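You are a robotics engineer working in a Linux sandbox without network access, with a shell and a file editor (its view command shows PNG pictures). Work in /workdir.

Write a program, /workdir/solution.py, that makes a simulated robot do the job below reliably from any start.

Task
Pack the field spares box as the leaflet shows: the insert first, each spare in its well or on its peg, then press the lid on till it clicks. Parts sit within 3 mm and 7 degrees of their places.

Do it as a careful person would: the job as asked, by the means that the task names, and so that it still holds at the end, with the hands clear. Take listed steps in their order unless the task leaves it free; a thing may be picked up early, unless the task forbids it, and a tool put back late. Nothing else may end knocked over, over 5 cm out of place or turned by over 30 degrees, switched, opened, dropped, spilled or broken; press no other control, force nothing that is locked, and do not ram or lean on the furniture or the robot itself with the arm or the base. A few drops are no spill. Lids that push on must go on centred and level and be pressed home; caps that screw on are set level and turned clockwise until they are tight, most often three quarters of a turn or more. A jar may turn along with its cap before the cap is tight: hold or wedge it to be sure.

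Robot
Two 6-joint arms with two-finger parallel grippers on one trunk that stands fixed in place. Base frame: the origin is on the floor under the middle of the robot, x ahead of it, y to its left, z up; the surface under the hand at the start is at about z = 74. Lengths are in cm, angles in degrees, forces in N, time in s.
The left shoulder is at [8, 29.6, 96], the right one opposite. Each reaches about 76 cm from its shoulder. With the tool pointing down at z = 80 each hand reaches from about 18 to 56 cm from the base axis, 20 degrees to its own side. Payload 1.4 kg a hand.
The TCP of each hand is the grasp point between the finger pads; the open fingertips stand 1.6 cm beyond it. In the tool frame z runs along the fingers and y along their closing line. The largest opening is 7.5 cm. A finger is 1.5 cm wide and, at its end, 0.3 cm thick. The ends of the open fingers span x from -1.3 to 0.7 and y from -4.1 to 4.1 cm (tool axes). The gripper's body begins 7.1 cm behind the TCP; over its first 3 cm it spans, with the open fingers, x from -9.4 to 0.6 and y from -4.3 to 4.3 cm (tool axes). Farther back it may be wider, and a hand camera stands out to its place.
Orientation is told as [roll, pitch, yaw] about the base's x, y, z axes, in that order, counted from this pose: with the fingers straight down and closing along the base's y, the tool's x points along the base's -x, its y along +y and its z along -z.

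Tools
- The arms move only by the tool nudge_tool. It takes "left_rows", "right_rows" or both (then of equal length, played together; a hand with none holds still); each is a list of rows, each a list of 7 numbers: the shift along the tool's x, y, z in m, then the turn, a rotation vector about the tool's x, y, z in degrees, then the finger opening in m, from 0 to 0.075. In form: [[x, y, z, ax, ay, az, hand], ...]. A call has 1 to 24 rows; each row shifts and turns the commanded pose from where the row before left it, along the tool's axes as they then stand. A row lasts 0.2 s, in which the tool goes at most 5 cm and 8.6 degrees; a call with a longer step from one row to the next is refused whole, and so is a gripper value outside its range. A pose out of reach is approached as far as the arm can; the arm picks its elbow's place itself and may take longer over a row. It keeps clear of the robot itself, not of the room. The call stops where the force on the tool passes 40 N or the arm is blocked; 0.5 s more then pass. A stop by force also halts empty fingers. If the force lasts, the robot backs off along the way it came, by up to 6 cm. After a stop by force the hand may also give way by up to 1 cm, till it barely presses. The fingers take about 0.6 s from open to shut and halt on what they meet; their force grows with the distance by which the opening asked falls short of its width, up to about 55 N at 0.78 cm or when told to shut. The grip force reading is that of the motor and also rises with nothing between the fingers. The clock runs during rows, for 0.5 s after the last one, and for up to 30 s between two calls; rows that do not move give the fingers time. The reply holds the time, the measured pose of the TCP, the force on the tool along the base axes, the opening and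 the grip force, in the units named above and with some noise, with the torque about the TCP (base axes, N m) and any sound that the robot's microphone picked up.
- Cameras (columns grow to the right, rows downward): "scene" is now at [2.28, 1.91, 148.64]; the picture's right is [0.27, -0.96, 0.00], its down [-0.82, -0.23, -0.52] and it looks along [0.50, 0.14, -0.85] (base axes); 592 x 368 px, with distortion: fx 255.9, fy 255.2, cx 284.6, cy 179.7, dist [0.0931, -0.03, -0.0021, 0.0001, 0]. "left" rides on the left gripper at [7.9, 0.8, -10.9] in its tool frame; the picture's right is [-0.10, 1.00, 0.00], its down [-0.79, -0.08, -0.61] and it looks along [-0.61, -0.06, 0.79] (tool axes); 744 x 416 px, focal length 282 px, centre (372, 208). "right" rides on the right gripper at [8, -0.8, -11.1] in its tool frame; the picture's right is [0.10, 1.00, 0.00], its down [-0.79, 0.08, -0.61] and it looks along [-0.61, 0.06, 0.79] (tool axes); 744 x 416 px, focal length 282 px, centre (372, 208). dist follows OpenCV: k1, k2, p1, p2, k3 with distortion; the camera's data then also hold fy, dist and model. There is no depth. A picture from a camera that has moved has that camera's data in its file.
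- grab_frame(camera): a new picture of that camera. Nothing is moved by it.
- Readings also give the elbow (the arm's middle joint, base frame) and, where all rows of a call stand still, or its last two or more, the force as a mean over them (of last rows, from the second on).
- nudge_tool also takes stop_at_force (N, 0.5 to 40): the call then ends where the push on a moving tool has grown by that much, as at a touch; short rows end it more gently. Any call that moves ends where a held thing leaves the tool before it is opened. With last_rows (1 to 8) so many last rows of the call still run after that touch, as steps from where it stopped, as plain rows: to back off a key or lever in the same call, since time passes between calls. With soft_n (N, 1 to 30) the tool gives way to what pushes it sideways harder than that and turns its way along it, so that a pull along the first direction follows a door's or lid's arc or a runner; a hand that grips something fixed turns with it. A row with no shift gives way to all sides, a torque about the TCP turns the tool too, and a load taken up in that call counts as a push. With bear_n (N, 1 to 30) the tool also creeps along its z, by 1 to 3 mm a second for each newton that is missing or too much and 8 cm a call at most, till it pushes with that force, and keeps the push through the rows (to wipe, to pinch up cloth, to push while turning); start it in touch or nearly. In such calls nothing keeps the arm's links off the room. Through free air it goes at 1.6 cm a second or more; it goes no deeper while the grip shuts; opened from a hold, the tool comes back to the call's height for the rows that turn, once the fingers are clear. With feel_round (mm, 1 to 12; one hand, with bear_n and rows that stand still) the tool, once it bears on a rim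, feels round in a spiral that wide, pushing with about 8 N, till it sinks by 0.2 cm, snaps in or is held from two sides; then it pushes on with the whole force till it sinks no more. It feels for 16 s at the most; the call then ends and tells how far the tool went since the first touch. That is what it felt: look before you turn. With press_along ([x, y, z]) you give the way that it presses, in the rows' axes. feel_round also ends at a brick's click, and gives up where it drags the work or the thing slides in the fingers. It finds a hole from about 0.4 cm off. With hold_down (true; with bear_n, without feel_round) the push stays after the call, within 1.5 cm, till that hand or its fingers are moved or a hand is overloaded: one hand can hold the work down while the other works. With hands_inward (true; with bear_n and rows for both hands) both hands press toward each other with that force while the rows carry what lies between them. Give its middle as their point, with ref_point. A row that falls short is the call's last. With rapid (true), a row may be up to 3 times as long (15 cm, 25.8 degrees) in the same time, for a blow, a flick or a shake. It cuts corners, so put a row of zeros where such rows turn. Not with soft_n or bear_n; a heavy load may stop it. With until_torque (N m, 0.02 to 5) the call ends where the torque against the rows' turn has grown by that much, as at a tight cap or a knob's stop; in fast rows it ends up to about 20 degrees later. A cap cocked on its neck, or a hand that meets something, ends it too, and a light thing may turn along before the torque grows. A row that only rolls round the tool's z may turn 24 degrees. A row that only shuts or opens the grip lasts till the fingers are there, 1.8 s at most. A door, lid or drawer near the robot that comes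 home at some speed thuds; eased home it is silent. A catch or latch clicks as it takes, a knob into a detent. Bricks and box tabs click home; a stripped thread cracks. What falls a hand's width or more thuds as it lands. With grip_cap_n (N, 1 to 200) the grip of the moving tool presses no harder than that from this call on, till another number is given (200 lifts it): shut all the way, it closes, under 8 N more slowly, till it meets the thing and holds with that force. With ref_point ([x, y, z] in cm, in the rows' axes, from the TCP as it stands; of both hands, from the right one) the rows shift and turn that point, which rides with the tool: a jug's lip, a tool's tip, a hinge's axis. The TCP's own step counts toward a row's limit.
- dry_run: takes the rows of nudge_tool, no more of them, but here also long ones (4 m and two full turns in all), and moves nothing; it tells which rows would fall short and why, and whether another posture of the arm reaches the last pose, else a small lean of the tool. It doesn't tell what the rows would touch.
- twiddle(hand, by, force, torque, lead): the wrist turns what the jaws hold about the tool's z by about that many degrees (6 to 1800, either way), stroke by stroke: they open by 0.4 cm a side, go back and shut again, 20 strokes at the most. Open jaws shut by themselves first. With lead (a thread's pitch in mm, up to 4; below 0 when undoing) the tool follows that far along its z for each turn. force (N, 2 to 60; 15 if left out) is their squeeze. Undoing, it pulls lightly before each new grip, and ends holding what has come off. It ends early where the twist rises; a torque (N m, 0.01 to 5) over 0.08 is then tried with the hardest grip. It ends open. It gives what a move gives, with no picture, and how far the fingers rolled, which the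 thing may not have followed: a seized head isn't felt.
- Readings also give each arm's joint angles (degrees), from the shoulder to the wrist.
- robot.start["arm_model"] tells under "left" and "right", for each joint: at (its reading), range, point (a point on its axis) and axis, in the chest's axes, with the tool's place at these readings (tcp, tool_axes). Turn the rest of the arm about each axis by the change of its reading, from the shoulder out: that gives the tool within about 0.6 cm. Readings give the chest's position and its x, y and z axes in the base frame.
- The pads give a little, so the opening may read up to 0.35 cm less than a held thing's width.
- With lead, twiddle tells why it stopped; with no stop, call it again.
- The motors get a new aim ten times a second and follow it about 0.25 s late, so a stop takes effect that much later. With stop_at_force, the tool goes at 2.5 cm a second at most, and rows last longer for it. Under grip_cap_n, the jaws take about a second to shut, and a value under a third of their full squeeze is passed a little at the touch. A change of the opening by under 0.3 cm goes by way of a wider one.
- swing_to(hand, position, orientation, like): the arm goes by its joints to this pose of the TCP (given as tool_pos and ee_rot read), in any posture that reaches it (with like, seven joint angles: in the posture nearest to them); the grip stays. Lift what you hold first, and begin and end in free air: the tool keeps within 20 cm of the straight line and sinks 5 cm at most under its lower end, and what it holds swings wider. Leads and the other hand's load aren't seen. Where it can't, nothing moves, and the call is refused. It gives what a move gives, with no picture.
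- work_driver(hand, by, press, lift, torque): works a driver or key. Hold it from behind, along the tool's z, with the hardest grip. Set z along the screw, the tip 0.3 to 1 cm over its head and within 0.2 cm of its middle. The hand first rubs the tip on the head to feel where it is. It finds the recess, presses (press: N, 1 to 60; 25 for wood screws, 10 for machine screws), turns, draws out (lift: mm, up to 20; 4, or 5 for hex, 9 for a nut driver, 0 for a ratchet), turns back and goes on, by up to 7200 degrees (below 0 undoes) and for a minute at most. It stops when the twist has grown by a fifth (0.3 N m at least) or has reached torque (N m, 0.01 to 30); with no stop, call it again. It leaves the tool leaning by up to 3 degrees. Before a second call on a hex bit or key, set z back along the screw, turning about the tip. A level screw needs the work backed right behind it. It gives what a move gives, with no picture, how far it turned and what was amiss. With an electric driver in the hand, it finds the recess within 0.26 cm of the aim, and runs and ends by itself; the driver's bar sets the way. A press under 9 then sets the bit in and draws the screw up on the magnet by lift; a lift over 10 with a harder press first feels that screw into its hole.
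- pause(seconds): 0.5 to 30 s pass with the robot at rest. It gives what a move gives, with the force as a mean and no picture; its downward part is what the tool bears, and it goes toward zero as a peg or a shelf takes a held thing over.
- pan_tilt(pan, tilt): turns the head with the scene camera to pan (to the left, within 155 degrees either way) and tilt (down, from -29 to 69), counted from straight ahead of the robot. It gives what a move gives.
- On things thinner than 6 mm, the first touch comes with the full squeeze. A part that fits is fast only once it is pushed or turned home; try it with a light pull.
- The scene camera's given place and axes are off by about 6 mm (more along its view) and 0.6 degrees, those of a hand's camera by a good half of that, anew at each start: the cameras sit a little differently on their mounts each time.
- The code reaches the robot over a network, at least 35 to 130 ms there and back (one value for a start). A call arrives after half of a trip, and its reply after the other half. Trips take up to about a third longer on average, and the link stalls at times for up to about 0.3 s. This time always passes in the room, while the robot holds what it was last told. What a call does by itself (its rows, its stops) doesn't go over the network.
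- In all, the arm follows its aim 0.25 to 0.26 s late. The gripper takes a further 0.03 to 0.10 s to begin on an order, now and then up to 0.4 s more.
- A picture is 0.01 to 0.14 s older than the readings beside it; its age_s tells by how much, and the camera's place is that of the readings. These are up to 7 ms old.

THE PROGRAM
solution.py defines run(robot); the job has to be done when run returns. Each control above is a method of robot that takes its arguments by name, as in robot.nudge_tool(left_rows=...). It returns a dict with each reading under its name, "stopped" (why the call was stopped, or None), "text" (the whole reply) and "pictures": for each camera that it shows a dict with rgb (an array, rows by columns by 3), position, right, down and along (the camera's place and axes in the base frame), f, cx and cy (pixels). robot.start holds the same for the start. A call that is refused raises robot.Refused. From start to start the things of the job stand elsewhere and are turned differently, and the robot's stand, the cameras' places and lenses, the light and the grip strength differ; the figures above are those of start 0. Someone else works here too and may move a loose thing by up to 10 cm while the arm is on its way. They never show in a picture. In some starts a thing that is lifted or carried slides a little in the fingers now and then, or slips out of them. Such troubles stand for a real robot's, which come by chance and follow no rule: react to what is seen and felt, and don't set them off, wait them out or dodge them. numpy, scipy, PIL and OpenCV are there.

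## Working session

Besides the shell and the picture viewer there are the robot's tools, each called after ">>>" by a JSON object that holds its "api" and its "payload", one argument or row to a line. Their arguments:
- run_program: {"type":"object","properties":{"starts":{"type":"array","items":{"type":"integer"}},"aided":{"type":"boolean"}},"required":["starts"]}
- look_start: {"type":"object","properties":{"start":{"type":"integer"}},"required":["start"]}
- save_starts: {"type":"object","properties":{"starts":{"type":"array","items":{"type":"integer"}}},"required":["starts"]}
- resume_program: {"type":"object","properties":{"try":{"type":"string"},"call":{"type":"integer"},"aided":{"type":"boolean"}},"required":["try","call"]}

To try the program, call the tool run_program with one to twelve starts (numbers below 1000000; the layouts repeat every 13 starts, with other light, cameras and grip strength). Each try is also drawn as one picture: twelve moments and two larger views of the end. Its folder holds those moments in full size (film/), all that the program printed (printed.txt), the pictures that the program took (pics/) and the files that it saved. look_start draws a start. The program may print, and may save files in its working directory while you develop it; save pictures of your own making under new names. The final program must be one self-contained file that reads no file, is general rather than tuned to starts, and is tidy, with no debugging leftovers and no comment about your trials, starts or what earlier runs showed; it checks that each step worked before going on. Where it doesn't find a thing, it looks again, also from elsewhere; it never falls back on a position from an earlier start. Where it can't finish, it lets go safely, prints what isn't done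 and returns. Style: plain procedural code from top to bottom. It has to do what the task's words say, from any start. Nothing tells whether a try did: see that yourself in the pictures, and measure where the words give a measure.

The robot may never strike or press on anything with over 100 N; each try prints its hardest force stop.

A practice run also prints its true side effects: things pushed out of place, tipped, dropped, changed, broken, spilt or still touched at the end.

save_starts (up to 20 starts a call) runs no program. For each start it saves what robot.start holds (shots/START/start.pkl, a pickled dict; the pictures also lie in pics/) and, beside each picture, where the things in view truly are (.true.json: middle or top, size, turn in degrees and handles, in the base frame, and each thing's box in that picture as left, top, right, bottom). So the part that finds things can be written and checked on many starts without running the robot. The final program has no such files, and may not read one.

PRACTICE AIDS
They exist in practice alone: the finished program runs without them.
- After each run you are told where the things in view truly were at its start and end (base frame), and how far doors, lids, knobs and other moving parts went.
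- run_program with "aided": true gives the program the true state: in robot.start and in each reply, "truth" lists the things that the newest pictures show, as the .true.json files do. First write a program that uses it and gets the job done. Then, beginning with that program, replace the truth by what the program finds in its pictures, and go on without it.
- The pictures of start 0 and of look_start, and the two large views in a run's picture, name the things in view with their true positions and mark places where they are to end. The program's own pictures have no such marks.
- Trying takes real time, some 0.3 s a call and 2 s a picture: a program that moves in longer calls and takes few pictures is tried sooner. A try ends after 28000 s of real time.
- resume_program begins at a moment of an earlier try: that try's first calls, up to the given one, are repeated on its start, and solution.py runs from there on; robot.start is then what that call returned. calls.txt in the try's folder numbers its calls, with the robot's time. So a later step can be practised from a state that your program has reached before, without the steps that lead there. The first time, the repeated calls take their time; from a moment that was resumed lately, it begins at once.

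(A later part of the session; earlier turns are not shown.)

```bash
cd /workdir; cat src/h_plan.py; cat tools/dev.py
```

```text
# ---------------------------------------------------------------- choosing grips
# A grip is told by its yaw and tilt in the thing's axes. A spare that lies on its side is
# stood up by a steep tilt, or is first gripped from above (tilt 90) and laid down elsewhere.

TILTS = (0, 8, -8, 16, 24, 30, 36, 42, 47, 51, 53, 55, 57, 59, 61, -36, -40, -44, 90)
# Styles of grip: yaw, width, height of the fingertips above the thing's foot, and cost.
# The higher grips keep the hand's camera off the table at the end of the arm's reach.
GRIPS = {'pot': [(0, 3.6, 1.45, 0), (0, 3.6, 2.1, 3)], 'oil': [(0, 2.55, 1.45, 0), (0, 2.55, 1.9, 3)],
         'reel': [(0, 4.2, 1.45, 0), (0, 4.2, 2.0, 3)], 'primer': [(0, 2.15, 0.85, 0), (0, 2.0, 1.45, 8)],
         'filter': [(0, 1.5, 1.45, 0), (0, 1.5, 2.0, 3)], 'nut': [(0, 1.8, 0.45, 0), (0, 1.8, 0.9, 5)],
         'sprocket': [(0, 3.3, 0.4, 0), (0, 3.3, 0.7, 5)], 'lid': [(0, 1.35, 1.3, 1), (90, 6.0, 1.3, 0)],
         'insert': [(0, 0.95, 2.0, 1), (180, 0.95, 2.0, 1), (90, 3.35, 2.0, 0), (270, 3.35, 2.0, 0)]}
RELEASE = 0.7
TRUNK_FRONT = 24
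# The primer is held by its hard base, so it is let go this far above the floor of its well.
DROP = {'primer': 0.55}


@functools.lru_cache(maxsize=None)
def hand_points(hand, opening):
    """Spheres (centre and radius, tool axes) that outline the fingers, the gripper and its camera."""
    depths = np.r_[np.arange(1.55, -3, -0.35), np.arange(-3.3, -7.2, -0.75)]
    _, back, front, thick = (np.interp(-depths, -np.array(FINGER)[:, 0], column) for column in np.array(FINGER).T)
    points = [[x, side * (opening / 2 + y), z, 0]
              for z, x0, x1, y1 in zip(depths, back, front, thick) for side in (1, -1)
              for x, y in [(x0, 0), (x1, 0)] + [(x, y1) for x in np.linspace(x0, x1, int((x1 - x0) / 0.8) + 2)]]
    points += [[x, y * half, z, 0.5] for x in np.linspace(-8.9, 0.2, 7) for y in np.linspace(-1, 1, 6)
               for z, half in ((-7.6, 3.9), (-9.6, 3.9), (-11.5, 5))]
    camera = [[x, 0.8 * SIDE[hand], z, radius] for x, z, radius in ((8, -11, 1.4), (9, -12.2, 1.2), (5, -13, 1.4))]
    return np.array(points + camera + [[-9.4, y, -8.1, 1.7] for y in (-2.5, 0, 2.5)] + [[-4.4, 0, -15, 5]])


def others(*names):
    """The models of all things but these, each with its pose."""
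    return [(FRAMES[name]['model'], where(name)) for name in things() if name not in names]


def solids_near(centre, placed):
    """The solids (planes in the room's axes) of these placed models near a point, and last the table."""
    solids = []
    for model, pose in placed:
        normals = model['planes'][..., :3] @ pose[:3, :3].T
        planes = np.tile([0.0, 0.0, 0.0, -99.0], (len(normals), 16, 1))
        planes[:, :normals.shape[1]] = np.dstack([normals, model['planes'][..., 3] - normals @ pose[:3, 3]])
        solids.append(planes[(planes @ np.r_[centre, 1]).max(1) < 18])
    return np.vstack(solids + [np.tile([0.0, 0.0, 1.0, -TABLE], (1, 16, 1))]).astype(np.float32)


def clearance(spheres, poses, solids, floor=-np.inf):
    """The least distance between the solids and the spheres at any of these poses, lifted to the floor if below it."""
    centres = np.vstack([carry(pose, spheres[:, :3]) for pose in poses])
    radii = np.tile(spheres[:, 3], len(poses))
    centres[:, 2] = np.maximum(centres[:, 2], floor)
    low = centres[:, 2] - radii < TRAVEL_HEIGHT - 1
    points = np.c_[centres[low], np.ones(low.sum())].astype(np.float32)
    distances = np.tensordot(solids, points, (2, 1)).max(1).min(0, initial=9)
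    return (distances - radii[low]).min(initial=9)


def site(kind, pose, placed):
    """What the hand has to mind when it is on a thing at this pose among these placed models."""
    centre = pose[:3, 3]
    farthest = np.vstack([centre] + [carry(at, model['creases'][:, :3]) for model, at in placed]).max(0)
    return dict(kind=kind, pose=pose, solids=solids_near(centre, placed), surveyed=farthest[:2] + [4, 1.5],
                own=solids_near(centre, [(MODELS[kind], pose)])[:-1], known={})


@functools.lru_cache(maxsize=None)
def grips_on(kind, style, tilt):
    """The tool's poses in a thing's axes for a style of grip, all round the thing, and their yaws."""
    lowest = (np.array([[0.72, 1.55], [-0.43, 1.55]]) - PAD[::2]) @ [np.sin(np.radians(tilt)), np.cos(np.radians(tilt))]
    pads = 0, INSERT['rib'][1] * (kind == 'insert'), style[2] + lowest.max()
    yaws = style[0] + np.arange(0, 360, MODELS[kind]['symmetry'] if kind in LARGE else 5 if 45 < tilt < 90 else 15)
    return np.array([tool_pose(pads, yaw, tilt) @ shift(*-PAD) for yaw in yaws]), yaws


def above(hand, poses, height):
    """One pose or many, raised by this height; from 6 cm on they are also drawn in toward the shoulder."""
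    poses = poses.copy()
    poses[..., :2, 3] -= unit(poses[..., :2, 3] - [6, 30 * SIDE[hand]]) * max(0, height - 6) * 0.6
    poses[..., 2, 3] += height
    return poses


def overhead(hand, tool, pose):
    """The tool pose from which the hand comes down on a thing at this pose."""
    return above(hand, tool, TRAVEL_HEIGHT + 0.3 - pose[2, 3])


def posture_costs(hand, tools, place):
    """How awkward it is for the arm to come down to each of these tool poses; infinite if it cannot."""
    poses = np.array([tools, above(hand, tools, 3), overhead(hand, tools, place['pose'])])
    angles, off_trunk = angles_for(hand, poses), poses[-1, :, 0] @ np.r_[WRIST, 1] - TRUNK_FRONT
    room = room_to_limits(angles).min(0)
    straightness = (64 / (angles[0, :, 2] - np.degrees(FOREARM_BEND))) ** 2 - 1
    costs = 2 * (1 - room / 14).clip(0) ** 2 + (angles[0, :, 5] / 110) ** 2 + straightness.clip(0) + (4 - off_trunk).clip(0)
    level = (tools[:, 2, 2] < -0.45) & (np.abs(tools[:, 2, 1]) < (0.5 if place['kind'] in LARGE else 0.14))
    return np.where((room > 2.5) & (off_trunk > 0) & level, costs, np.inf)


def crowding_cost(hand, tool, openings, place):
    """How closely the hand passes other things on its way down to this tool pose; infinite if blocked."""
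    spheres = hand_points(hand, openings[0])
    least = clearance(spheres, [tool], place['solids'])
    if least < -0.15 or clearance(spheres, [tool], place['own']) < 0.05:
        return np.inf
    floor = carry(tool, PAD)[2] + 0.2
    gap = min(clearance(spheres, [above(hand, tool, height) for height in (0, 1.2, 3)], place['solids'], floor),
              clearance(hand_points(hand, openings[1]), [tool], place['solids'], floor))
    centres = carry(tool, spheres[:, :3])
    unknown = (centres[:, :2] + spheres[:, 3:] - place['surveyed'])[centres[:, 2] - spheres[:, 3] < TABLE + 13]
    brushing = max(0.05 - least, -0.05 - gap)
    return np.inf if gap < -0.3 else 9 * max(0, 1 - gap / 0.8) ** 2 + (brushing > 0) * (30 + 100 * brushing) + unknown.max(initial=0)


def best_approach(place, hand, style, tilt, spare):
    """The cheapest way to have the hand on a thing with this much opening to spare: cost and grip."""
    kind, key, width = place['kind'], (hand, style, tilt, spare), style[1]
    if key not in place['known']:
        (grips, yaws), best = grips_on(kind, style, tilt), (np.inf, None)
        costs = posture_costs(hand, place['pose'] @ grips, place)
        if kind == 'nut' and spare != RELEASE:
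            costs += (((yaws + 30) % 60 - 30) / 15) ** 2
        for k in np.argsort(costs):
            if costs[k] + 0.2 < best[0]:
                cost = costs[k] + crowding_cost(hand, place['pose'] @ grips[k], (min(OPEN, width + spare), width), place)
                best = min(best, (cost, grips[k]), key=lambda option: option[0])
        place['known'][key] = best
    return place['known'][key]


def leaning_cost(tilt, fine):
    """Fine work wants an upright tool."""
    return (max(tilt, -2 * tilt) / 18) ** 2 if fine else (tilt / 45) ** 2


def plan_move(source, target, fine, failed=(), limit=np.inf):
    """The best hand and grip to carry a thing from one site to another, at a cost below the limit.
    Ways that have failed cost more."""
    best = dict(cost=np.inf)
    for style, tilt, hand, spare in itertools.product(GRIPS[source['kind']], TILTS, SIDE, (2.2, 1.0)):
        cost = style[3] + leaning_cost(tilt, fine) + 3 * failed.count((hand, tilt)) + (spare < 2)
        ends = [(source, hand, style, tilt, spare), (target, hand, style, tilt, RELEASE)]
        for end in ends[::-1] if fine else ends:
            cost += best_approach(*end)[0] if cost < limit else 0
        if cost < limit:
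            (_, pick), (_, place), limit = best_approach(*ends[0]), best_approach(*ends[1]), cost
            best = dict(cost=cost, hand=hand, tilt=tilt, style=style, width=style[1], opening=min(OPEN, style[1] + spare),
                        pick=pick, source=source['pose'], target=target['pose'] @ place @ inverse(pick))
    return best


def free_sites(name, lying=False):
    """Free places on the table in front of the robot where a thing could be put down, the roomiest first."""
    kind, placed = FRAMES[name]['kind'], others(name)
    model, found = MODELS[kind], []
    outline = np.c_[model['creases'][:, :3], np.zeros(len(model['creases']))]
    turns = range(0, 360, 45) if lying or name in LARGE else [0]
    for spot, yaw in itertools.product(grid((38, 0), (10, 20), 5), turns):
        pose = shift(*spot, TABLE) @ turn('z', yaw) @ rests(kind, 9, lying)[0]
        if is_free(kind, pose) and not any(covers(other, spot, 2) for other in LARGE if other != name):
            gap = clearance(outline, [pose], solids_near(pose[:3, 3], placed)[:-1])
            if gap > 2 and yaw < (model['symmetry'] or 360) + 360 * lying:
                found.append((min(gap, 7) - np.linalg.norm(spot - [39, 0]) / 8, pose))
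    return [site(kind, pose, placed) for _, pose in sorted(found, key=lambda entry: -entry[0])[:24]]


def plan_by_way_of_table(name, source, target, failed, limit):
    """The first leg of a way that puts the thing down in between to take it anew, with the cost of all legs."""
    best = dict(cost=np.inf)
    for count, stop in enumerate(free_sites(name)):
        first = plan_move(source, stop, False, failed, limit - 3)
        if first['cost'] < np.inf:
            cost = first['cost'] + 3 + plan_move(stop, target, True, (), limit - 3 - first['cost'])['cost']
            if cost < limit:
                best, limit = dict(first, cost=cost), cost
        if count > limit:
            break
    return best


def plan_turning_over(name, source, failed):
    """A move that lays a fallen spare down where it can be stood up."""
    upright = free_sites(name)[:6]
    for stop in free_sites(name, lying=True):
        first = plan_move(source, stop, False, failed)
        if first['cost'] < np.inf and min(plan_move(stop, last, False)['cost'] for last in upright) < 12:
            return first
    return dict(cost=np.inf)


def seat_of(name):
    """The frame that a thing belongs in, its foot's pose when let go there, and how deep it is then in."""
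    if name == 'insert':
        return 'box', shift(z=INSERT['foot']), BOX['height'] - INSERT['foot']
    if name == 'lid':
        return 'box', shift(z=BOX['height'] - LID['plug']), LID['plug']
    kind, x, y, _ = SEATS[SPARES.index(name)]
    foot, mouth = (INSERT['top'], INSERT['peg']) if kind in ON_PEG else (INSERT['well'] + DROP.get(kind, 0), INSERT['top'])
    return 'insert', shift(x, y, foot), mouth - foot


def is_packed(name):
    """Whether a thing is in its seat; a spare must also stand upright on the floor of it."""
    parent, seat, _ = seat_of(name)
    if is_lost(name) or FRAMES[name]['parent'] != parent:
        return False
    pose = FRAMES[name]['pose']
    return name in LARGE or (lean(pose) < 5.5 and pose[2, 3] + DROP.get(name, 0) < seat[2, 3] + 0.3)


def packing_cost(insert_pose):
    """How awkward it will be to reach all the seats of an insert at this pose."""
    placed, total = [(MODELS['box'], where('box')), (MODELS['insert'], insert_pose)], 0
    for name in SPARES:
        seat = site(kind_of(name), insert_pose @ seat_of(name)[1], placed)
        best = 40
        for tilt, hand in itertools.product(TILTS, SIDE):
            if leaning_cost(tilt, True) < best:
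                best = min(best, leaning_cost(tilt, True) + best_approach(seat, hand, GRIPS[seat['kind']][0], tilt, RELEASE)[0])
        placed.append((MODELS[seat['kind']], seat['pose']))
        total += best
    return total


def plan_next(name, failed):
    """The next move that brings a thing toward its seat. Its goal is given in the frame it will rest in."""
    kind, (parent, seat, _) = FRAMES[name]['kind'], seat_of(name)
    source, ways = site(kind, where(name), others(name)), []
    for yaw in (0, 180) if name == 'insert' else [0]:
        target = site(kind, where(parent) @ seat @ turn('z', yaw), others(name))
        later = packing_cost(target['pose']) if name == 'insert' else 0
        direct = plan_move(source, target, True, failed)
        ways.append((direct['cost'] + later, direct, parent))
        if direct['cost'] > 8:
            detour = plan_by_way_of_table(name, source, target, failed, direct['cost'])
            ways.append((detour['cost'] + later, detour, None))
    cost, plan, parent = min(ways, key=lambda way: way[0])
    if cost == np.inf and lean(source['pose']) > 45:
        plan, parent = plan_turning_over(name, source, failed), None
    if plan['cost'] == np.inf:
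        raise Setback('no hand can get at it')
    return dict(plan, parent=parent, goal=inverse(where(parent)) @ plan['target'])


def plan_putting_aside(name, plan):
    """The plan for a thing that is already in the hand, changed so that it ends on a free place."""
    kind, ways = FRAMES[name]['kind'], []
    stops = free_sites(name)[:10] + free_sites(name, lying=True)[:10 * (plan['tilt'] == 90)]
    back = site(kind, plan['source'], others(name))
    for rank, stop in enumerate([back] + stops if name in LARGE and is_free(kind, back['pose']) else stops + [back]):
        cost, place = best_approach(stop, plan['hand'], plan['style'], plan['tilt'], RELEASE)
        if cost < np.inf:
            ways.append((cost + rank / 2, stop['pose'] @ place @ inverse(plan['pick'])))
    return dict(plan, parent=None, goal=min(ways, key=lambda way: way[0])[1] if ways else plan['source'])
# ---- development harness (not part of the final program)
import pickle,time,os
np.set_printoptions(precision=2,suppress=True,linewidth=190)
DEV=dict(n=0,log=[],truth=None,t0=time.time())
KIND={'field spares box':'box','moulded insert':'insert','starter cord reel':'reel','fuel filter':'filter','mixing oil shot':'oil','gear grease pot':'pot','fuel primer':'primer','rim sprocket':'sprocket','long cover nut':'nut','spares box lid':'lid'}
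def say(*a): print(f"[{DEV['n']} {STATE['reply']['clock']:.0f}s]" if 'reply' in STATE else '',*a,flush=True)
class Spy:
    def __init__(s,robot): s.r=robot; s.start=robot.start; s.Refused=robot.Refused
    def __getattr__(s,k):
        def call(**kw):
            r=getattr(s.r,k)(**kw); DEV['n']+=1
            if r.get('truth'): DEV['truth']=r['truth']
            DEV['log'].append((DEV['n'],k,kw,{a:b for a,b in r.items() if a!='pictures'},{h:ARMS[h]['command'].copy() for h in ARMS}))
            if r.get('stopped') or any(w in r.get('text','').lower() for w in('click','heard','thud','sound','out of reach','crack')): say('TEXT',r.get('stopped'),[l for l in r['text'].split('\n') if not l.startswith(('left_','right_','chest','head','clock','left joints','right joints'))])
            return r
        return call
_digest=digest
def snapshot(): return dict(FRAMES={n:{k:v for k,v in f.items() if k!='model'} for n,f in FRAMES.items()},ARMS=ARMS,STATE={k:v for k,v in STATE.items() if k not in('shots',)},n=DEV['n'])
def restore(d):
    FRAMES.clear(); FRAMES.update(d['FRAMES']); ARMS.update(d['ARMS']); STATE.update(d['STATE']); DEV['n']=d['n']
    for n,f in FRAMES.items():
        if 'kind' in f: f['model']=MODELS[f['kind']]
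        if n in ARMS: f['model']=gripper_model(ARMS[n].get('width',7.5))
def digest(camera,picture):
    os.makedirs('dev',exist_ok=True)
    s=snapshot(); s['STATE']=dict(s['STATE']); k=2*len(ARM_SPREAD)+6*len(FRAMES); s['STATE']['cov']=STATE['cov'][:k,:k]; s['STATE'].pop('reply',None)
    pickle.dump(dict(s,camera=camera,picture=picture,truth=DEV['truth']),open(f"dev/{DEV['n']:04d}.pkl",'wb'))
    shot=_digest(camera,picture)
    say('look',camera,' '.join(f"{n[:3]}{'' if shot['status'].get(n,'seen')=='seen' else '?!'}:{f['edge_match']*10:.0f}{min(9,f['colour_match']*10):.0f}/{f['surprise']:.0f}" for n,f in shot['fits'].items() if f and shot['status'].get(n)!='hidden' and not n.endswith('tray')))
    return shot
def checkpoint(tag): pickle.dump(snapshot(),open(f"cp_{DEV['n']}_{tag}.pkl",'wb')); say('CHECKPOINT',tag)
def dump(): pickle.dump(DEV['log'],open('calls.pkl','wb'))
def place_truth(truth):
    seen={}
    for t in truth:
        k=KIND.get(t['name'],t['name'])
        if k in MODELS:
            seen[k]=seen.get(k,0)+1; n=k if k not in('nut','filter') else f'{k} {seen[k]}'
            if n not in FRAMES: set_frame(n,None,shift(*t['centre'][:2],t['foot_top_z'][0])@turn('z',t['yaw']),doubt(.3,.03 if k in('box','insert','lid') else .2,.1,2),model=MODELS[k],kind=k,lost=False)
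def true_of(name):
    c=where(name)[:3,3]; T=[t for t in DEV['truth'] or [] if KIND.get(t['name'],t['name'])==FRAMES[name]['kind']]
    if T: t=min(T,key=lambda t:np.hypot(*(t['centre'][:2]-c[:2]))); return f"true {t['centre'][:2]} z{t['foot_top_z'][0]} yaw{t['yaw']} tilt{t['tilt']} | est {c} yaw{heading(where(name)):.1f} tilt{lean(where(name)):.1f}"
    return f"est {c} yaw{heading(where(name)):.1f} tilt{lean(where(name)):.1f}"
def note(tag,name,plan,lift=None):
    h=plan['hand']; deg=[10,10,10,57.3,57.3,57.3]; R=STATE['reply']
    if tag=='plan': say('=====',name,h,plan['tilt'],plan['style'][0],f"cost {plan['cost']:.1f} open {plan['opening']:.1f}",plan['source'][:3,3],'->',plan['parent'],plan['target'][:3,3])
    elif tag=='grasp': say(tag,as_step(inverse(where(name)@plan['pick'])@where(h))*deg,true_of(name))
    elif tag=='gripped': say(tag,ARMS[h]['width'],plan['width'],R[h+'_gripper_force'])
    elif tag=='lifted': say(tag,as_step(plan['pick']@FRAMES[name]['pose'])*deg,true_of(name))
    elif tag=='rests': say(tag,as_step(inverse(plan['goal'])@FRAMES[name]['pose'])*deg,true_of(name))
    else:
        g=(np.eye(4) if lift is None else lift)@goal_of(name,plan); o=as_step(where(name)@inverse(g)); o[:3]=where(name)[:3,3]-g[:3,3]
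        say(tag,f'miss {misalignment(name,plan,g)*10:.2f}' if lift is not None else '',o*deg,'lag',ARMS[h]['command']-link_angles(h),*(['F',R[h+'_wrist_force']] if tag[:2] in('di','pr','pu') else []),true_of(name) if tag in('pushed','pressed') else '')
_take_up=take_up
def take_up(shot,name,c):
    _take_up(shot,name,c); say('FOUND',name,f"{c['rating']:.2f}",true_of(name) if DEV['truth'] else where(name)[:3,3])
_run=run
def main(robot): _run(robot)
def run(robot):
    try: DEV['truth']=robot.start.get('truth'); main(Spy(robot))
    finally: dump()
_check_contents=check_contents
def check_contents(robot):
    _check_contents(robot)
    T=[t for t in DEV['truth'] or [] if t['name'] in KIND]; ins=[t for t in T if t['name']=='moulded insert']
    if ins:
        I=inverse(shift(*ins[0]['centre'][:2],ins[0]['foot_top_z'][0])@turn('z',ins[0]['yaw'])); o=[]
        for t in T:
            k=KIND[t['name']]
            if k in('box','insert','lid'): o.append(f"{k} z{t['foot_top_z'][0]} t{t['tilt']}"); continue
            p=carry(I,np.r_[t['centre'][:2],t['foot_top_z'][0]]); e=min(np.hypot(p[0]-s[1],p[1]-s[2]) for s in SEATS if s[0]==k)
            o.append(f"{k} {e*10:.1f}mm z{p[2]:.1f} t{t['tilt']}")
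        say('CONTENTS',', '.join(o))
```

```bash
cd /workdir; cat src/a_geometry.py src/b_models.py
```

```text
"""Pack the field spares box: the insert, the nine spares, then the lid.

Lengths are in cm and joint angles in degrees; poses are 4 x 4 matrices.
Outline models of the things are fitted to every picture. A Kalman filter joins
the fits into one estimate of the things, the cameras and the arms' errors.
"""
import functools
import itertools

import cv2
import numpy as np
from scipy.spatial import ConvexHull
from scipy.spatial.transform import Rotation

# ---------------------------------------------------------------- geometry

TABLE = 74.0
TRAY_FLOOR = 0.4
SIDE = {'left': 1, 'right': -1}
DOWN = np.diag([-1.0, 1.0, -1.0, 1.0])
JOINT_LOW = np.array([-148, -88, 2, -88, 2, -118])
JOINT_HIGH = np.array([173, 118, 175, 88, 178, 118])
UPPER_ARM, FOREARM, FOREARM_BEND = 26.4, np.hypot(24.5, 6), np.arctan2(6, 24.5)
WRIST = np.array([-4.4, 0, -16.63])


def unit(v):
    return v / (np.linalg.norm(v, axis=-1, keepdims=True) + 1e-12)


def shift(x=0.0, y=0.0, z=0.0):
    pose = np.eye(4)
    pose[:3, 3] = x, y, z
    return pose


def turn(axis, degrees):
    return as_pose(np.r_[0, 0, 0, np.eye(3)['xyz'.index(axis)] * np.radians(degrees)])


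def as_pose(step):
    """The pose for a shift and a rotation vector (radians)."""
    pose = shift(*step[:3])
    pose[:3, :3] = cv2.Rodrigues(np.array(step[3:], float))[0]
    return pose


def as_step(pose):
    return np.r_[pose[:3, 3], Rotation.from_matrix(pose[:3, :3]).as_rotvec()]


def inverse(pose):
    back = np.eye(4)
    back[:3, :3] = pose[:3, :3].T
    back[:3, 3] = -pose[:3, 3] @ pose[:3, :3]
    return back


def carry(pose, points):
    return points @ pose[:3, :3].T + pose[:3, 3]


def adjoint(pose):
    """Turns a small step in a pose's own axes into a twist in its parent's."""
    matrix = np.zeros((6, 6))
    matrix[:3, :3] = matrix[3:, 3:] = pose[:3, :3]
    matrix[:3, 3:] = np.cross(pose[:3, 3], pose[:3, :3].T).T
    return matrix


def heading(pose):
    return np.degrees(np.arctan2(pose[1, 0], pose[0, 0]))


def lean(pose):
    return np.degrees(np.arccos(np.clip(pose[2, 2], -1, 1)))


def tool_pose(position, yaw, tilt, roll=0.0):
    """Fingers down, leaning by tilt toward yaw, with the camera on the near side."""
    return shift(*position) @ turn('z', yaw) @ turn('y', -tilt) @ DOWN @ turn('z', roll)


def arm_chain(hand, joints):
    """The tool's pose, and each joint's axis and a point on it."""
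    side = SIDE[hand]
    axes = np.array([[0, 0, -side], [0, 1, 0], [0, 1, 0], [0, 1, 0], [side, 0, 0], [0, 0, side]], float)
    links = [(6, 30 * side, 96), (2, 0, 0), (0, 0, UPPER_ARM), (24.5, 0, 6), (0, 0, -7.4), (0, 0, 0)]
    angles = np.radians(joints - np.array([0, 0, 90, 90, 90, 0]))
    pose, points = np.eye(4), np.zeros((6, 3))
    for j in range(6):
        pose = pose @ as_pose(np.r_[links[j], axes[j] * angles[j]])
        axes[j], points[j] = pose[:3, :3] @ axes[j], pose[:3, 3]
    return pose @ DOWN @ shift(*-WRIST), axes, points


def joints_for(hand, poses):
    """Joint angles for one tool pose or an array of them; NaN beyond the arm's length."""
    side = SIDE[hand]
    x_axis, y_axis, z_axis, place = (poses[..., :3, k] for k in range(4))
    wrist = place + WRIST[0] * x_axis + WRIST[2] * z_axis - [6, 30 * side, 96]
    azimuth = np.arctan2(wrist[..., 1], wrist[..., 0])
    cos, sin = np.cos(azimuth), np.sin(azimuth)
    out_z = cos * z_axis[..., 0] + sin * z_axis[..., 1]
    across_x, across_y, across_z = (cos * a[..., 1] - sin * a[..., 0] for a in (x_axis, y_axis, z_axis))
    pitch = np.arctan2(-out_z, -z_axis[..., 2])
    out = np.hypot(wrist[..., 0], wrist[..., 1]) - 2 + 7.4 * np.sin(pitch)
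    up = wrist[..., 2] + 7.4 * np.cos(pitch)
    fold = (out ** 2 + up ** 2 - UPPER_ARM ** 2 - FOREARM ** 2) / (2 * UPPER_ARM * FOREARM)
    bend = np.arccos(np.where(np.abs(fold) < 1, fold, np.nan))
    shoulder = np.arctan2(out, up) - np.arctan2(FOREARM * np.sin(bend), UPPER_ARM + FOREARM * np.cos(bend))
    elbow = bend + FOREARM_BEND
    return np.degrees(np.stack([
        -side * azimuth, shoulder, elbow, np.pi + pitch - shoulder - elbow,
        np.pi / 2 + side * np.arcsin(np.clip(across_z, -1, 1)),
        side * np.arctan2(-across_x, across_y)], axis=-1))


# ---------------------------------------------------------------- models
# A model has creases (points with their direction and, if rounded, the normals of their two faces times the
# radius), skin (points with their normal, colour and whether the surface is curved) and convex solids (planes).

ANY, ORANGE, RED, YELLOW, GREEN, BLUE, TEAL, PALE, DARK, GREY = range(10)
# Hue, half its range, then the ranges of saturation and brightness, for each colour from ORANGE on.
COLOURS = [(17, 11, 0.5, 1, 0.35, 1), (3, 10, 0.55, 1, 0.2, 1), (49, 9, 0.5, 1, 0.2, 1), (118, 30, 0.15, 1, 0.2, 1),
           (222, 20, 0.2, 1, 0.25, 1), (178, 28, 0.15, 1, 0.15, 1), (0, 180, 0, 0.42, 0.35, 1),
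           (0, 180, 0, 1, 0, 0.24), (0, 180, 0, 0.27, 0, 1)]
BOX = dict(length=21.0, width=12.6, height=5.8, wall=0.27, floor=0.29, bevel=0.165, corner=0.41)
INSERT = dict(length=20.1, width=11.7, foot=0.4, well=0.3, under=0.03, top=1.5, peg=2.8, taper=(0.17, 0.1),
              rib=(0, -0.3, 3.38, 0.98, 4.0), bevel=0.17)
LID = dict(length=21.0, width=12.6, plug=0.6, under=0.85, top=0.92, bevel=0.12, handle=(0, 0, 5.93, 1.37, 2.7),
           handle_bevel=0.26)
# Each spare's seat in the leaflet's order: kind, x and y on the insert, radius of the well or peg.
SEATS = [
    ('pot', 7.2, 2.8, 1.86), ('oil', -1.8, 3.4, 1.36), ('reel', -7.0, 2.6, 2.16),
    ('primer', -0.4, -3.6, 1.16), ('filter', -8.0, -3.4, 0.81), ('filter', -4.6, -3.4, 0.81),
    ('nut', 4.0, -3.4, 0.42), ('nut', 7.8, -3.4, 0.42), ('sprocket', 2.6, 3.4, 0.75)]
ON_PEG = ('nut', 'sprocket')
# Turned shapes from the foot up: radius, height, and the colour up to the next point.
PROFILES = {
    'pot': [(1.8, 0.11, PALE), (1.8, 2.2, GREEN), (1.75, 3.2, GREEN), (0, 3.2, ANY)],
    'oil': [(1.3, 0.1, RED), (1.29, 2.71, RED), (1.16, 2.85, RED), (0.85, 3.12, PALE), (0.83, 4.0, PALE), (0, 4.0, ANY)],
    'reel': [(2.07, 0.08, BLUE), (2.07, 0.42, PALE), (2.08, 2.79, BLUE), (2.07, 3.1, BLUE), (0, 3.1, ANY)],
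    'primer': [(1.1, 0.06, DARK), (1.07, 1.43, ANY), (1.02, 1.43, YELLOW), (0.98, 2.24, YELLOW), (0.85, 2.66, YELLOW),
               (0.65, 2.94, YELLOW), (0.29, 3.07, YELLOW), (0, 3.11, ANY)],
    'filter': [(0.74, 0.05, DARK), (0.74, 0.48, PALE), (0.74, 2.39, DARK), (0.7, 2.89, GREY), (0.25, 2.89, ANY),
               (0.2, 3.7, ANY), (0, 3.7, ANY)],
    'sprocket': [(1.65, 0, DARK), (1.65, 1.3, GREY), (0.81, 1.3, DARK), (0, 1.3, ANY)]}
NUT = dict(flats=1.71, height=1.6, hole=0.48)
# A finger from its tip back: z, its two edges along x, and its thickness.
FINGER = [(1.55, -0.43, 0.72, 0.24), (-1.05, -2.4, 0.72, 0.67), (-4.4, -4.8, 0.72, 2.0), (-7.1, -7.0, 0.72, 2.1)]
OPEN = 7.5


def new_model():
    return dict(creases=[], skin=[], solids=[])


def spread(start, end, step):
    """Evenly spaced points between two ends."""
    count = max(1, round(np.linalg.norm(np.subtract(end, start)) / step))
    return start + np.outer((np.arange(count) + 0.5) / count, np.subtract(end, start))


def circle(count):
    angle = np.arange(count) * 2 * np.pi / count
    return np.c_[np.cos(angle), np.sin(angle), np.zeros(count)]


def rectangle(x, y, length, width, z):
    return np.array([[x + a * length / 2, y + b * width / 2, z] for a, b in ((1, 1), (-1, 1), (-1, -1), (1, -1))])


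def add_line(model, start, end, step, faces=np.zeros(6)):
    points = spread(start, end, step)
    model['creases'].append(np.c_[points, np.tile(np.r_[unit(np.subtract(end, start)), faces], (len(points), 1))])


def add_outline(model, corners, step, bevel=0.0, out=1, up=1):
    """A level outline, rounded off toward its outer (or inner) side and its top (or underside)."""
    for start, end in zip(corners, np.roll(corners, -1, axis=0)):
        add_line(model, start, end, step, bevel * np.r_[np.cross(unit(end - start), [0, 0, out]), 0, 0, up])


def add_uprights(model, foot, height, step, bevel):
    sides = np.cross(unit(foot - np.roll(foot, 1, axis=0)), [0, 0, 1])
    for corner, before, after in zip(foot, sides, np.roll(sides, -1, axis=0)):
        add_line(model, corner, corner + [0, 0, height], step, bevel * np.r_[before, after])


def add_circle(model, centre, radius):
    ring = circle(int(np.clip(radius * 24, 12, 36)))
    model['creases'].append(np.c_[centre + radius * ring, np.cross([0, 0, 1], ring), np.zeros((len(ring), 6))])


def add_skin(model, points, normals, colour, curved=False):
    ones = np.ones((len(points), 1))
    model['skin'].append(np.c_[points, ones * normals, ones * colour, ones * curved])


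def add_face(model, corners, colour, step):
    """Colour samples on a rectangle whose corners run anticlockwise seen from outside."""
    along, across = corners[1] - corners[0], corners[3] - corners[0]
    points = spread(corners[0], corners[1], step)[:, None] + spread(np.zeros(3), across, step)
    add_skin(model, points.reshape(-1, 3), unit(np.cross(along, across)), colour)


def add_solid(model, corners):
    model['solids'].append(np.unique(ConvexHull(corners).equations.round(6), axis=0))
    model.setdefault('corners', []).append(corners)


def add_prism(model, foot, height, colour, step, bevel=0.0):
    top = foot + [0, 0, height]
    add_solid(model, np.r_[foot, top])
    add_outline(model, foot, step, bevel, up=-1)
    add_outline(model, top, step, bevel)
    add_uprights(model, foot, height, step, bevel)
    for k in range(len(foot)):
        add_face(model, np.array([foot[k - 1], foot[k], top[k], top[k - 1]]), colour, 3 * step)


def add_turned(model, profile, x=0.0, y=0.0):
    ring, last = circle(36), None
    for (r0, z0, colour), (r1, z1, _) in zip(profile, profile[1:]):
        slope = unit(np.array([z1 - z0, r0 - r1]))
        if last is None or colour != last[1] or slope @ last[0] < 0.8:
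            add_circle(model, [x, y, z0], r0)
        last = slope, colour
        for r, z in spread((r0, z0), (r1, z1), 0.25):
            add_skin(model, [x, y, z] + r * ring, slope[0] * ring + [0, 0, slope[1]], colour, slope[0] > 0.1)
        if z1 > z0:
            add_solid(model, np.r_[[x, y, z0] + r0 * ring[::3], [x, y, z1] + r1 * ring[::3]])


def finished(model, symmetry):
    """Packs a model into arrays. It looks the same after a turn by symmetry degrees (0: any turn)."""
    planes = np.tile([0.0, 0.0, 0.0, -1.0], (len(model['solids']), max(map(len, model['solids'])), 1))
    for k, solid in enumerate(model['solids']):
        planes[k, :len(solid)] = solid
    corners = np.vstack(model['corners'])
    low, high = corners.min(0), corners.max(0)
    middle = (low + high) / 2
    return dict(creases=np.vstack(model['creases']), skin=np.vstack(model['skin'] or [np.zeros((0, 8))]),
                planes=planes, size=high - low, middle=middle, symmetry=symmetry,
                radius=np.linalg.norm(corners - middle, axis=1).max())


def box_model():
    model = new_model()
    length, width, height, wall, floor, bevel, corner = BOX.values()
    outer = rectangle(0, 0, length, width, 0)
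    inner = rectangle(0, 0, length - 2 * wall, width - 2 * wall, floor)
    outer_top, inner_top = outer + [0, 0, height], inner + [0, 0, height - floor]
    add_outline(model, outer, 0.5, bevel, up=-1)
    add_outline(model, outer_top, 0.5, bevel)
    add_outline(model, inner_top, 0.5, bevel, out=-1)
    add_outline(model, inner, 0.5)
    add_uprights(model, outer, height, 0.3, corner)
    for k in range(4):
        add_solid(model, np.array([c[j] for c in (outer, outer_top, inner_top, inner) for j in (k - 1, k)]))
        add_face(model, np.array([inner[k], inner[k - 1], inner_top[k - 1], inner_top[k]]), ORANGE, 2)
        if k % 2 == 0:
            add_face(model, np.array([outer[k - 1], outer[k], outer_top[k], outer_top[k - 1]]), ORANGE, 2)
    add_face(model, inner, ORANGE, 2)
    return finished(model, 180)


def insert_model():
    model = new_model()
    length, width, under, top, peg = (INSERT[key] for key in ('length', 'width', 'under', 'top', 'peg'))
    add_prism(model, rectangle(0, 0, length, width, under), top - under, DARK, 0.5)
    add_face(model, rectangle(0, 0, length, width, top), GREY, 1.5)
    add_prism(model, rectangle(*INSERT['rib'][:4], top), INSERT['rib'][4] - top, DARK, 0.4, INSERT['bevel'])
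    for kind, x, y, radius in SEATS:
        if kind in ON_PEG:
            down, inward = INSERT['taper']
            add_turned(model, [(radius, top, ANY), (radius, peg - down, ANY), (radius - inward, peg, ANY), (0, peg, ANY)], x, y)
        else:
            add_circle(model, [x, y, top], radius)
    return finished(model, 360)


def lid_model():
    model = new_model()
    length, width, under, top = LID['length'], LID['width'], LID['under'], LID['top']
    add_prism(model, rectangle(0, 0, length, width, under), top - under, ORANGE, 0.5, LID['bevel'])
    add_face(model, rectangle(0, 0, length, width, top), ORANGE, 1.5)
    add_solid(model, np.vstack([rectangle(0, 0, length - 2 * BOX['wall'], width - 2 * BOX['wall'], z) for z in (0, under)]))
    add_prism(model, rectangle(*LID['handle'][:4], top), LID['handle'][4] - top, DARK, 0.3, LID['handle_bevel'])
    return finished(model, 180)


def tray_model(length, width, rings=()):
    model = new_model()
    outer = rectangle(0, 0, length, width, 0)
    inner = rectangle(0, 0, length - 1, width - 1, TRAY_FLOOR)
    outer_top, inner_top = outer + [0, 0, 1.2], inner + [0, 0, 1.2 - TRAY_FLOOR]
    for outline in (outer, outer_top - [0, 0, 0.1], inner):
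        add_outline(model, outline, 0.7)
    for k in range(4):
        add_solid(model, np.array([c[j] for c in (outer, outer_top, inner_top, inner) for j in (k - 1, k)]))
        add_skin(model, spread(inner_top[k - 1], inner_top[k], 1.5) * [1.02, 1.02, 1], [0, 0, 1], TEAL)
    add_solid(model, np.r_[inner, inner - [0, 0, TRAY_FLOOR]])
    for x, y in rings:
        add_turned(model, [(1.1, TRAY_FLOOR, ANY), (1.1, 1.2, ANY), (0, 1.2, ANY)], x, y)
    if rings:
        add_face(model, inner, TEAL, 3)
    return finished(model, 360 if rings else 180)


def nut_model():
    model = new_model()
    flats, height, hole = NUT.values()
    add_prism(model, carry(turn('z', 30), circle(6)) * flats / np.sqrt(3), height, ANY, 0.2)
    add_circle(model, [0, 0, height], hole)
    add_skin(model, circle(12) * (hole + flats / 2) / 2 + [0, 0, height], [0, 0, 1], GREY)
    return finished(model, 60)


def turned_model(profile):
    model = new_model()
    add_turned(model, profile)
    return finished(model, 0)


def finger_sections(opening, side):
    return np.array([[[x, side * (opening / 2 + y), z] for x, y in ((back, 0), (front, 0), (front, thick), (back, thick))]
                     for z, back, front, thick in FINGER])


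def gripper_model(opening):
    model = new_model()
    for side in (1, -1):
        sections = finger_sections(opening, side)
        add_outline(model, sections[0], 0.15)
        for k in range(len(sections) - 1):
            add_solid(model, sections[k:k + 2].reshape(-1, 3))
            if k < 2:
                add_line(model, sections[k, 0], sections[k + 1, 0], 0.2)
                add_line(model, sections[k, 2], sections[k + 1, 2], 0.2)
    add_solid(model, np.r_[rectangle(-4.4, 0, 10, 11, -6.6), rectangle(-4.4, 0, 10, 11, -14)])
    return finished(model, 360)


def all_models():
    models = {kind: turned_model(profile) for kind, profile in PROFILES.items()}
    models.update(box=box_model(), insert=insert_model(), lid=lid_model(), nut=nut_model())
    models['lid tray'] = tray_model(23.7, 28.7)
    models['picking tray'] = tray_model(21.7, 21.7, [(-7.25, -7.25), (-2.35, -7.25)])
    return models


MODELS = all_models()
```

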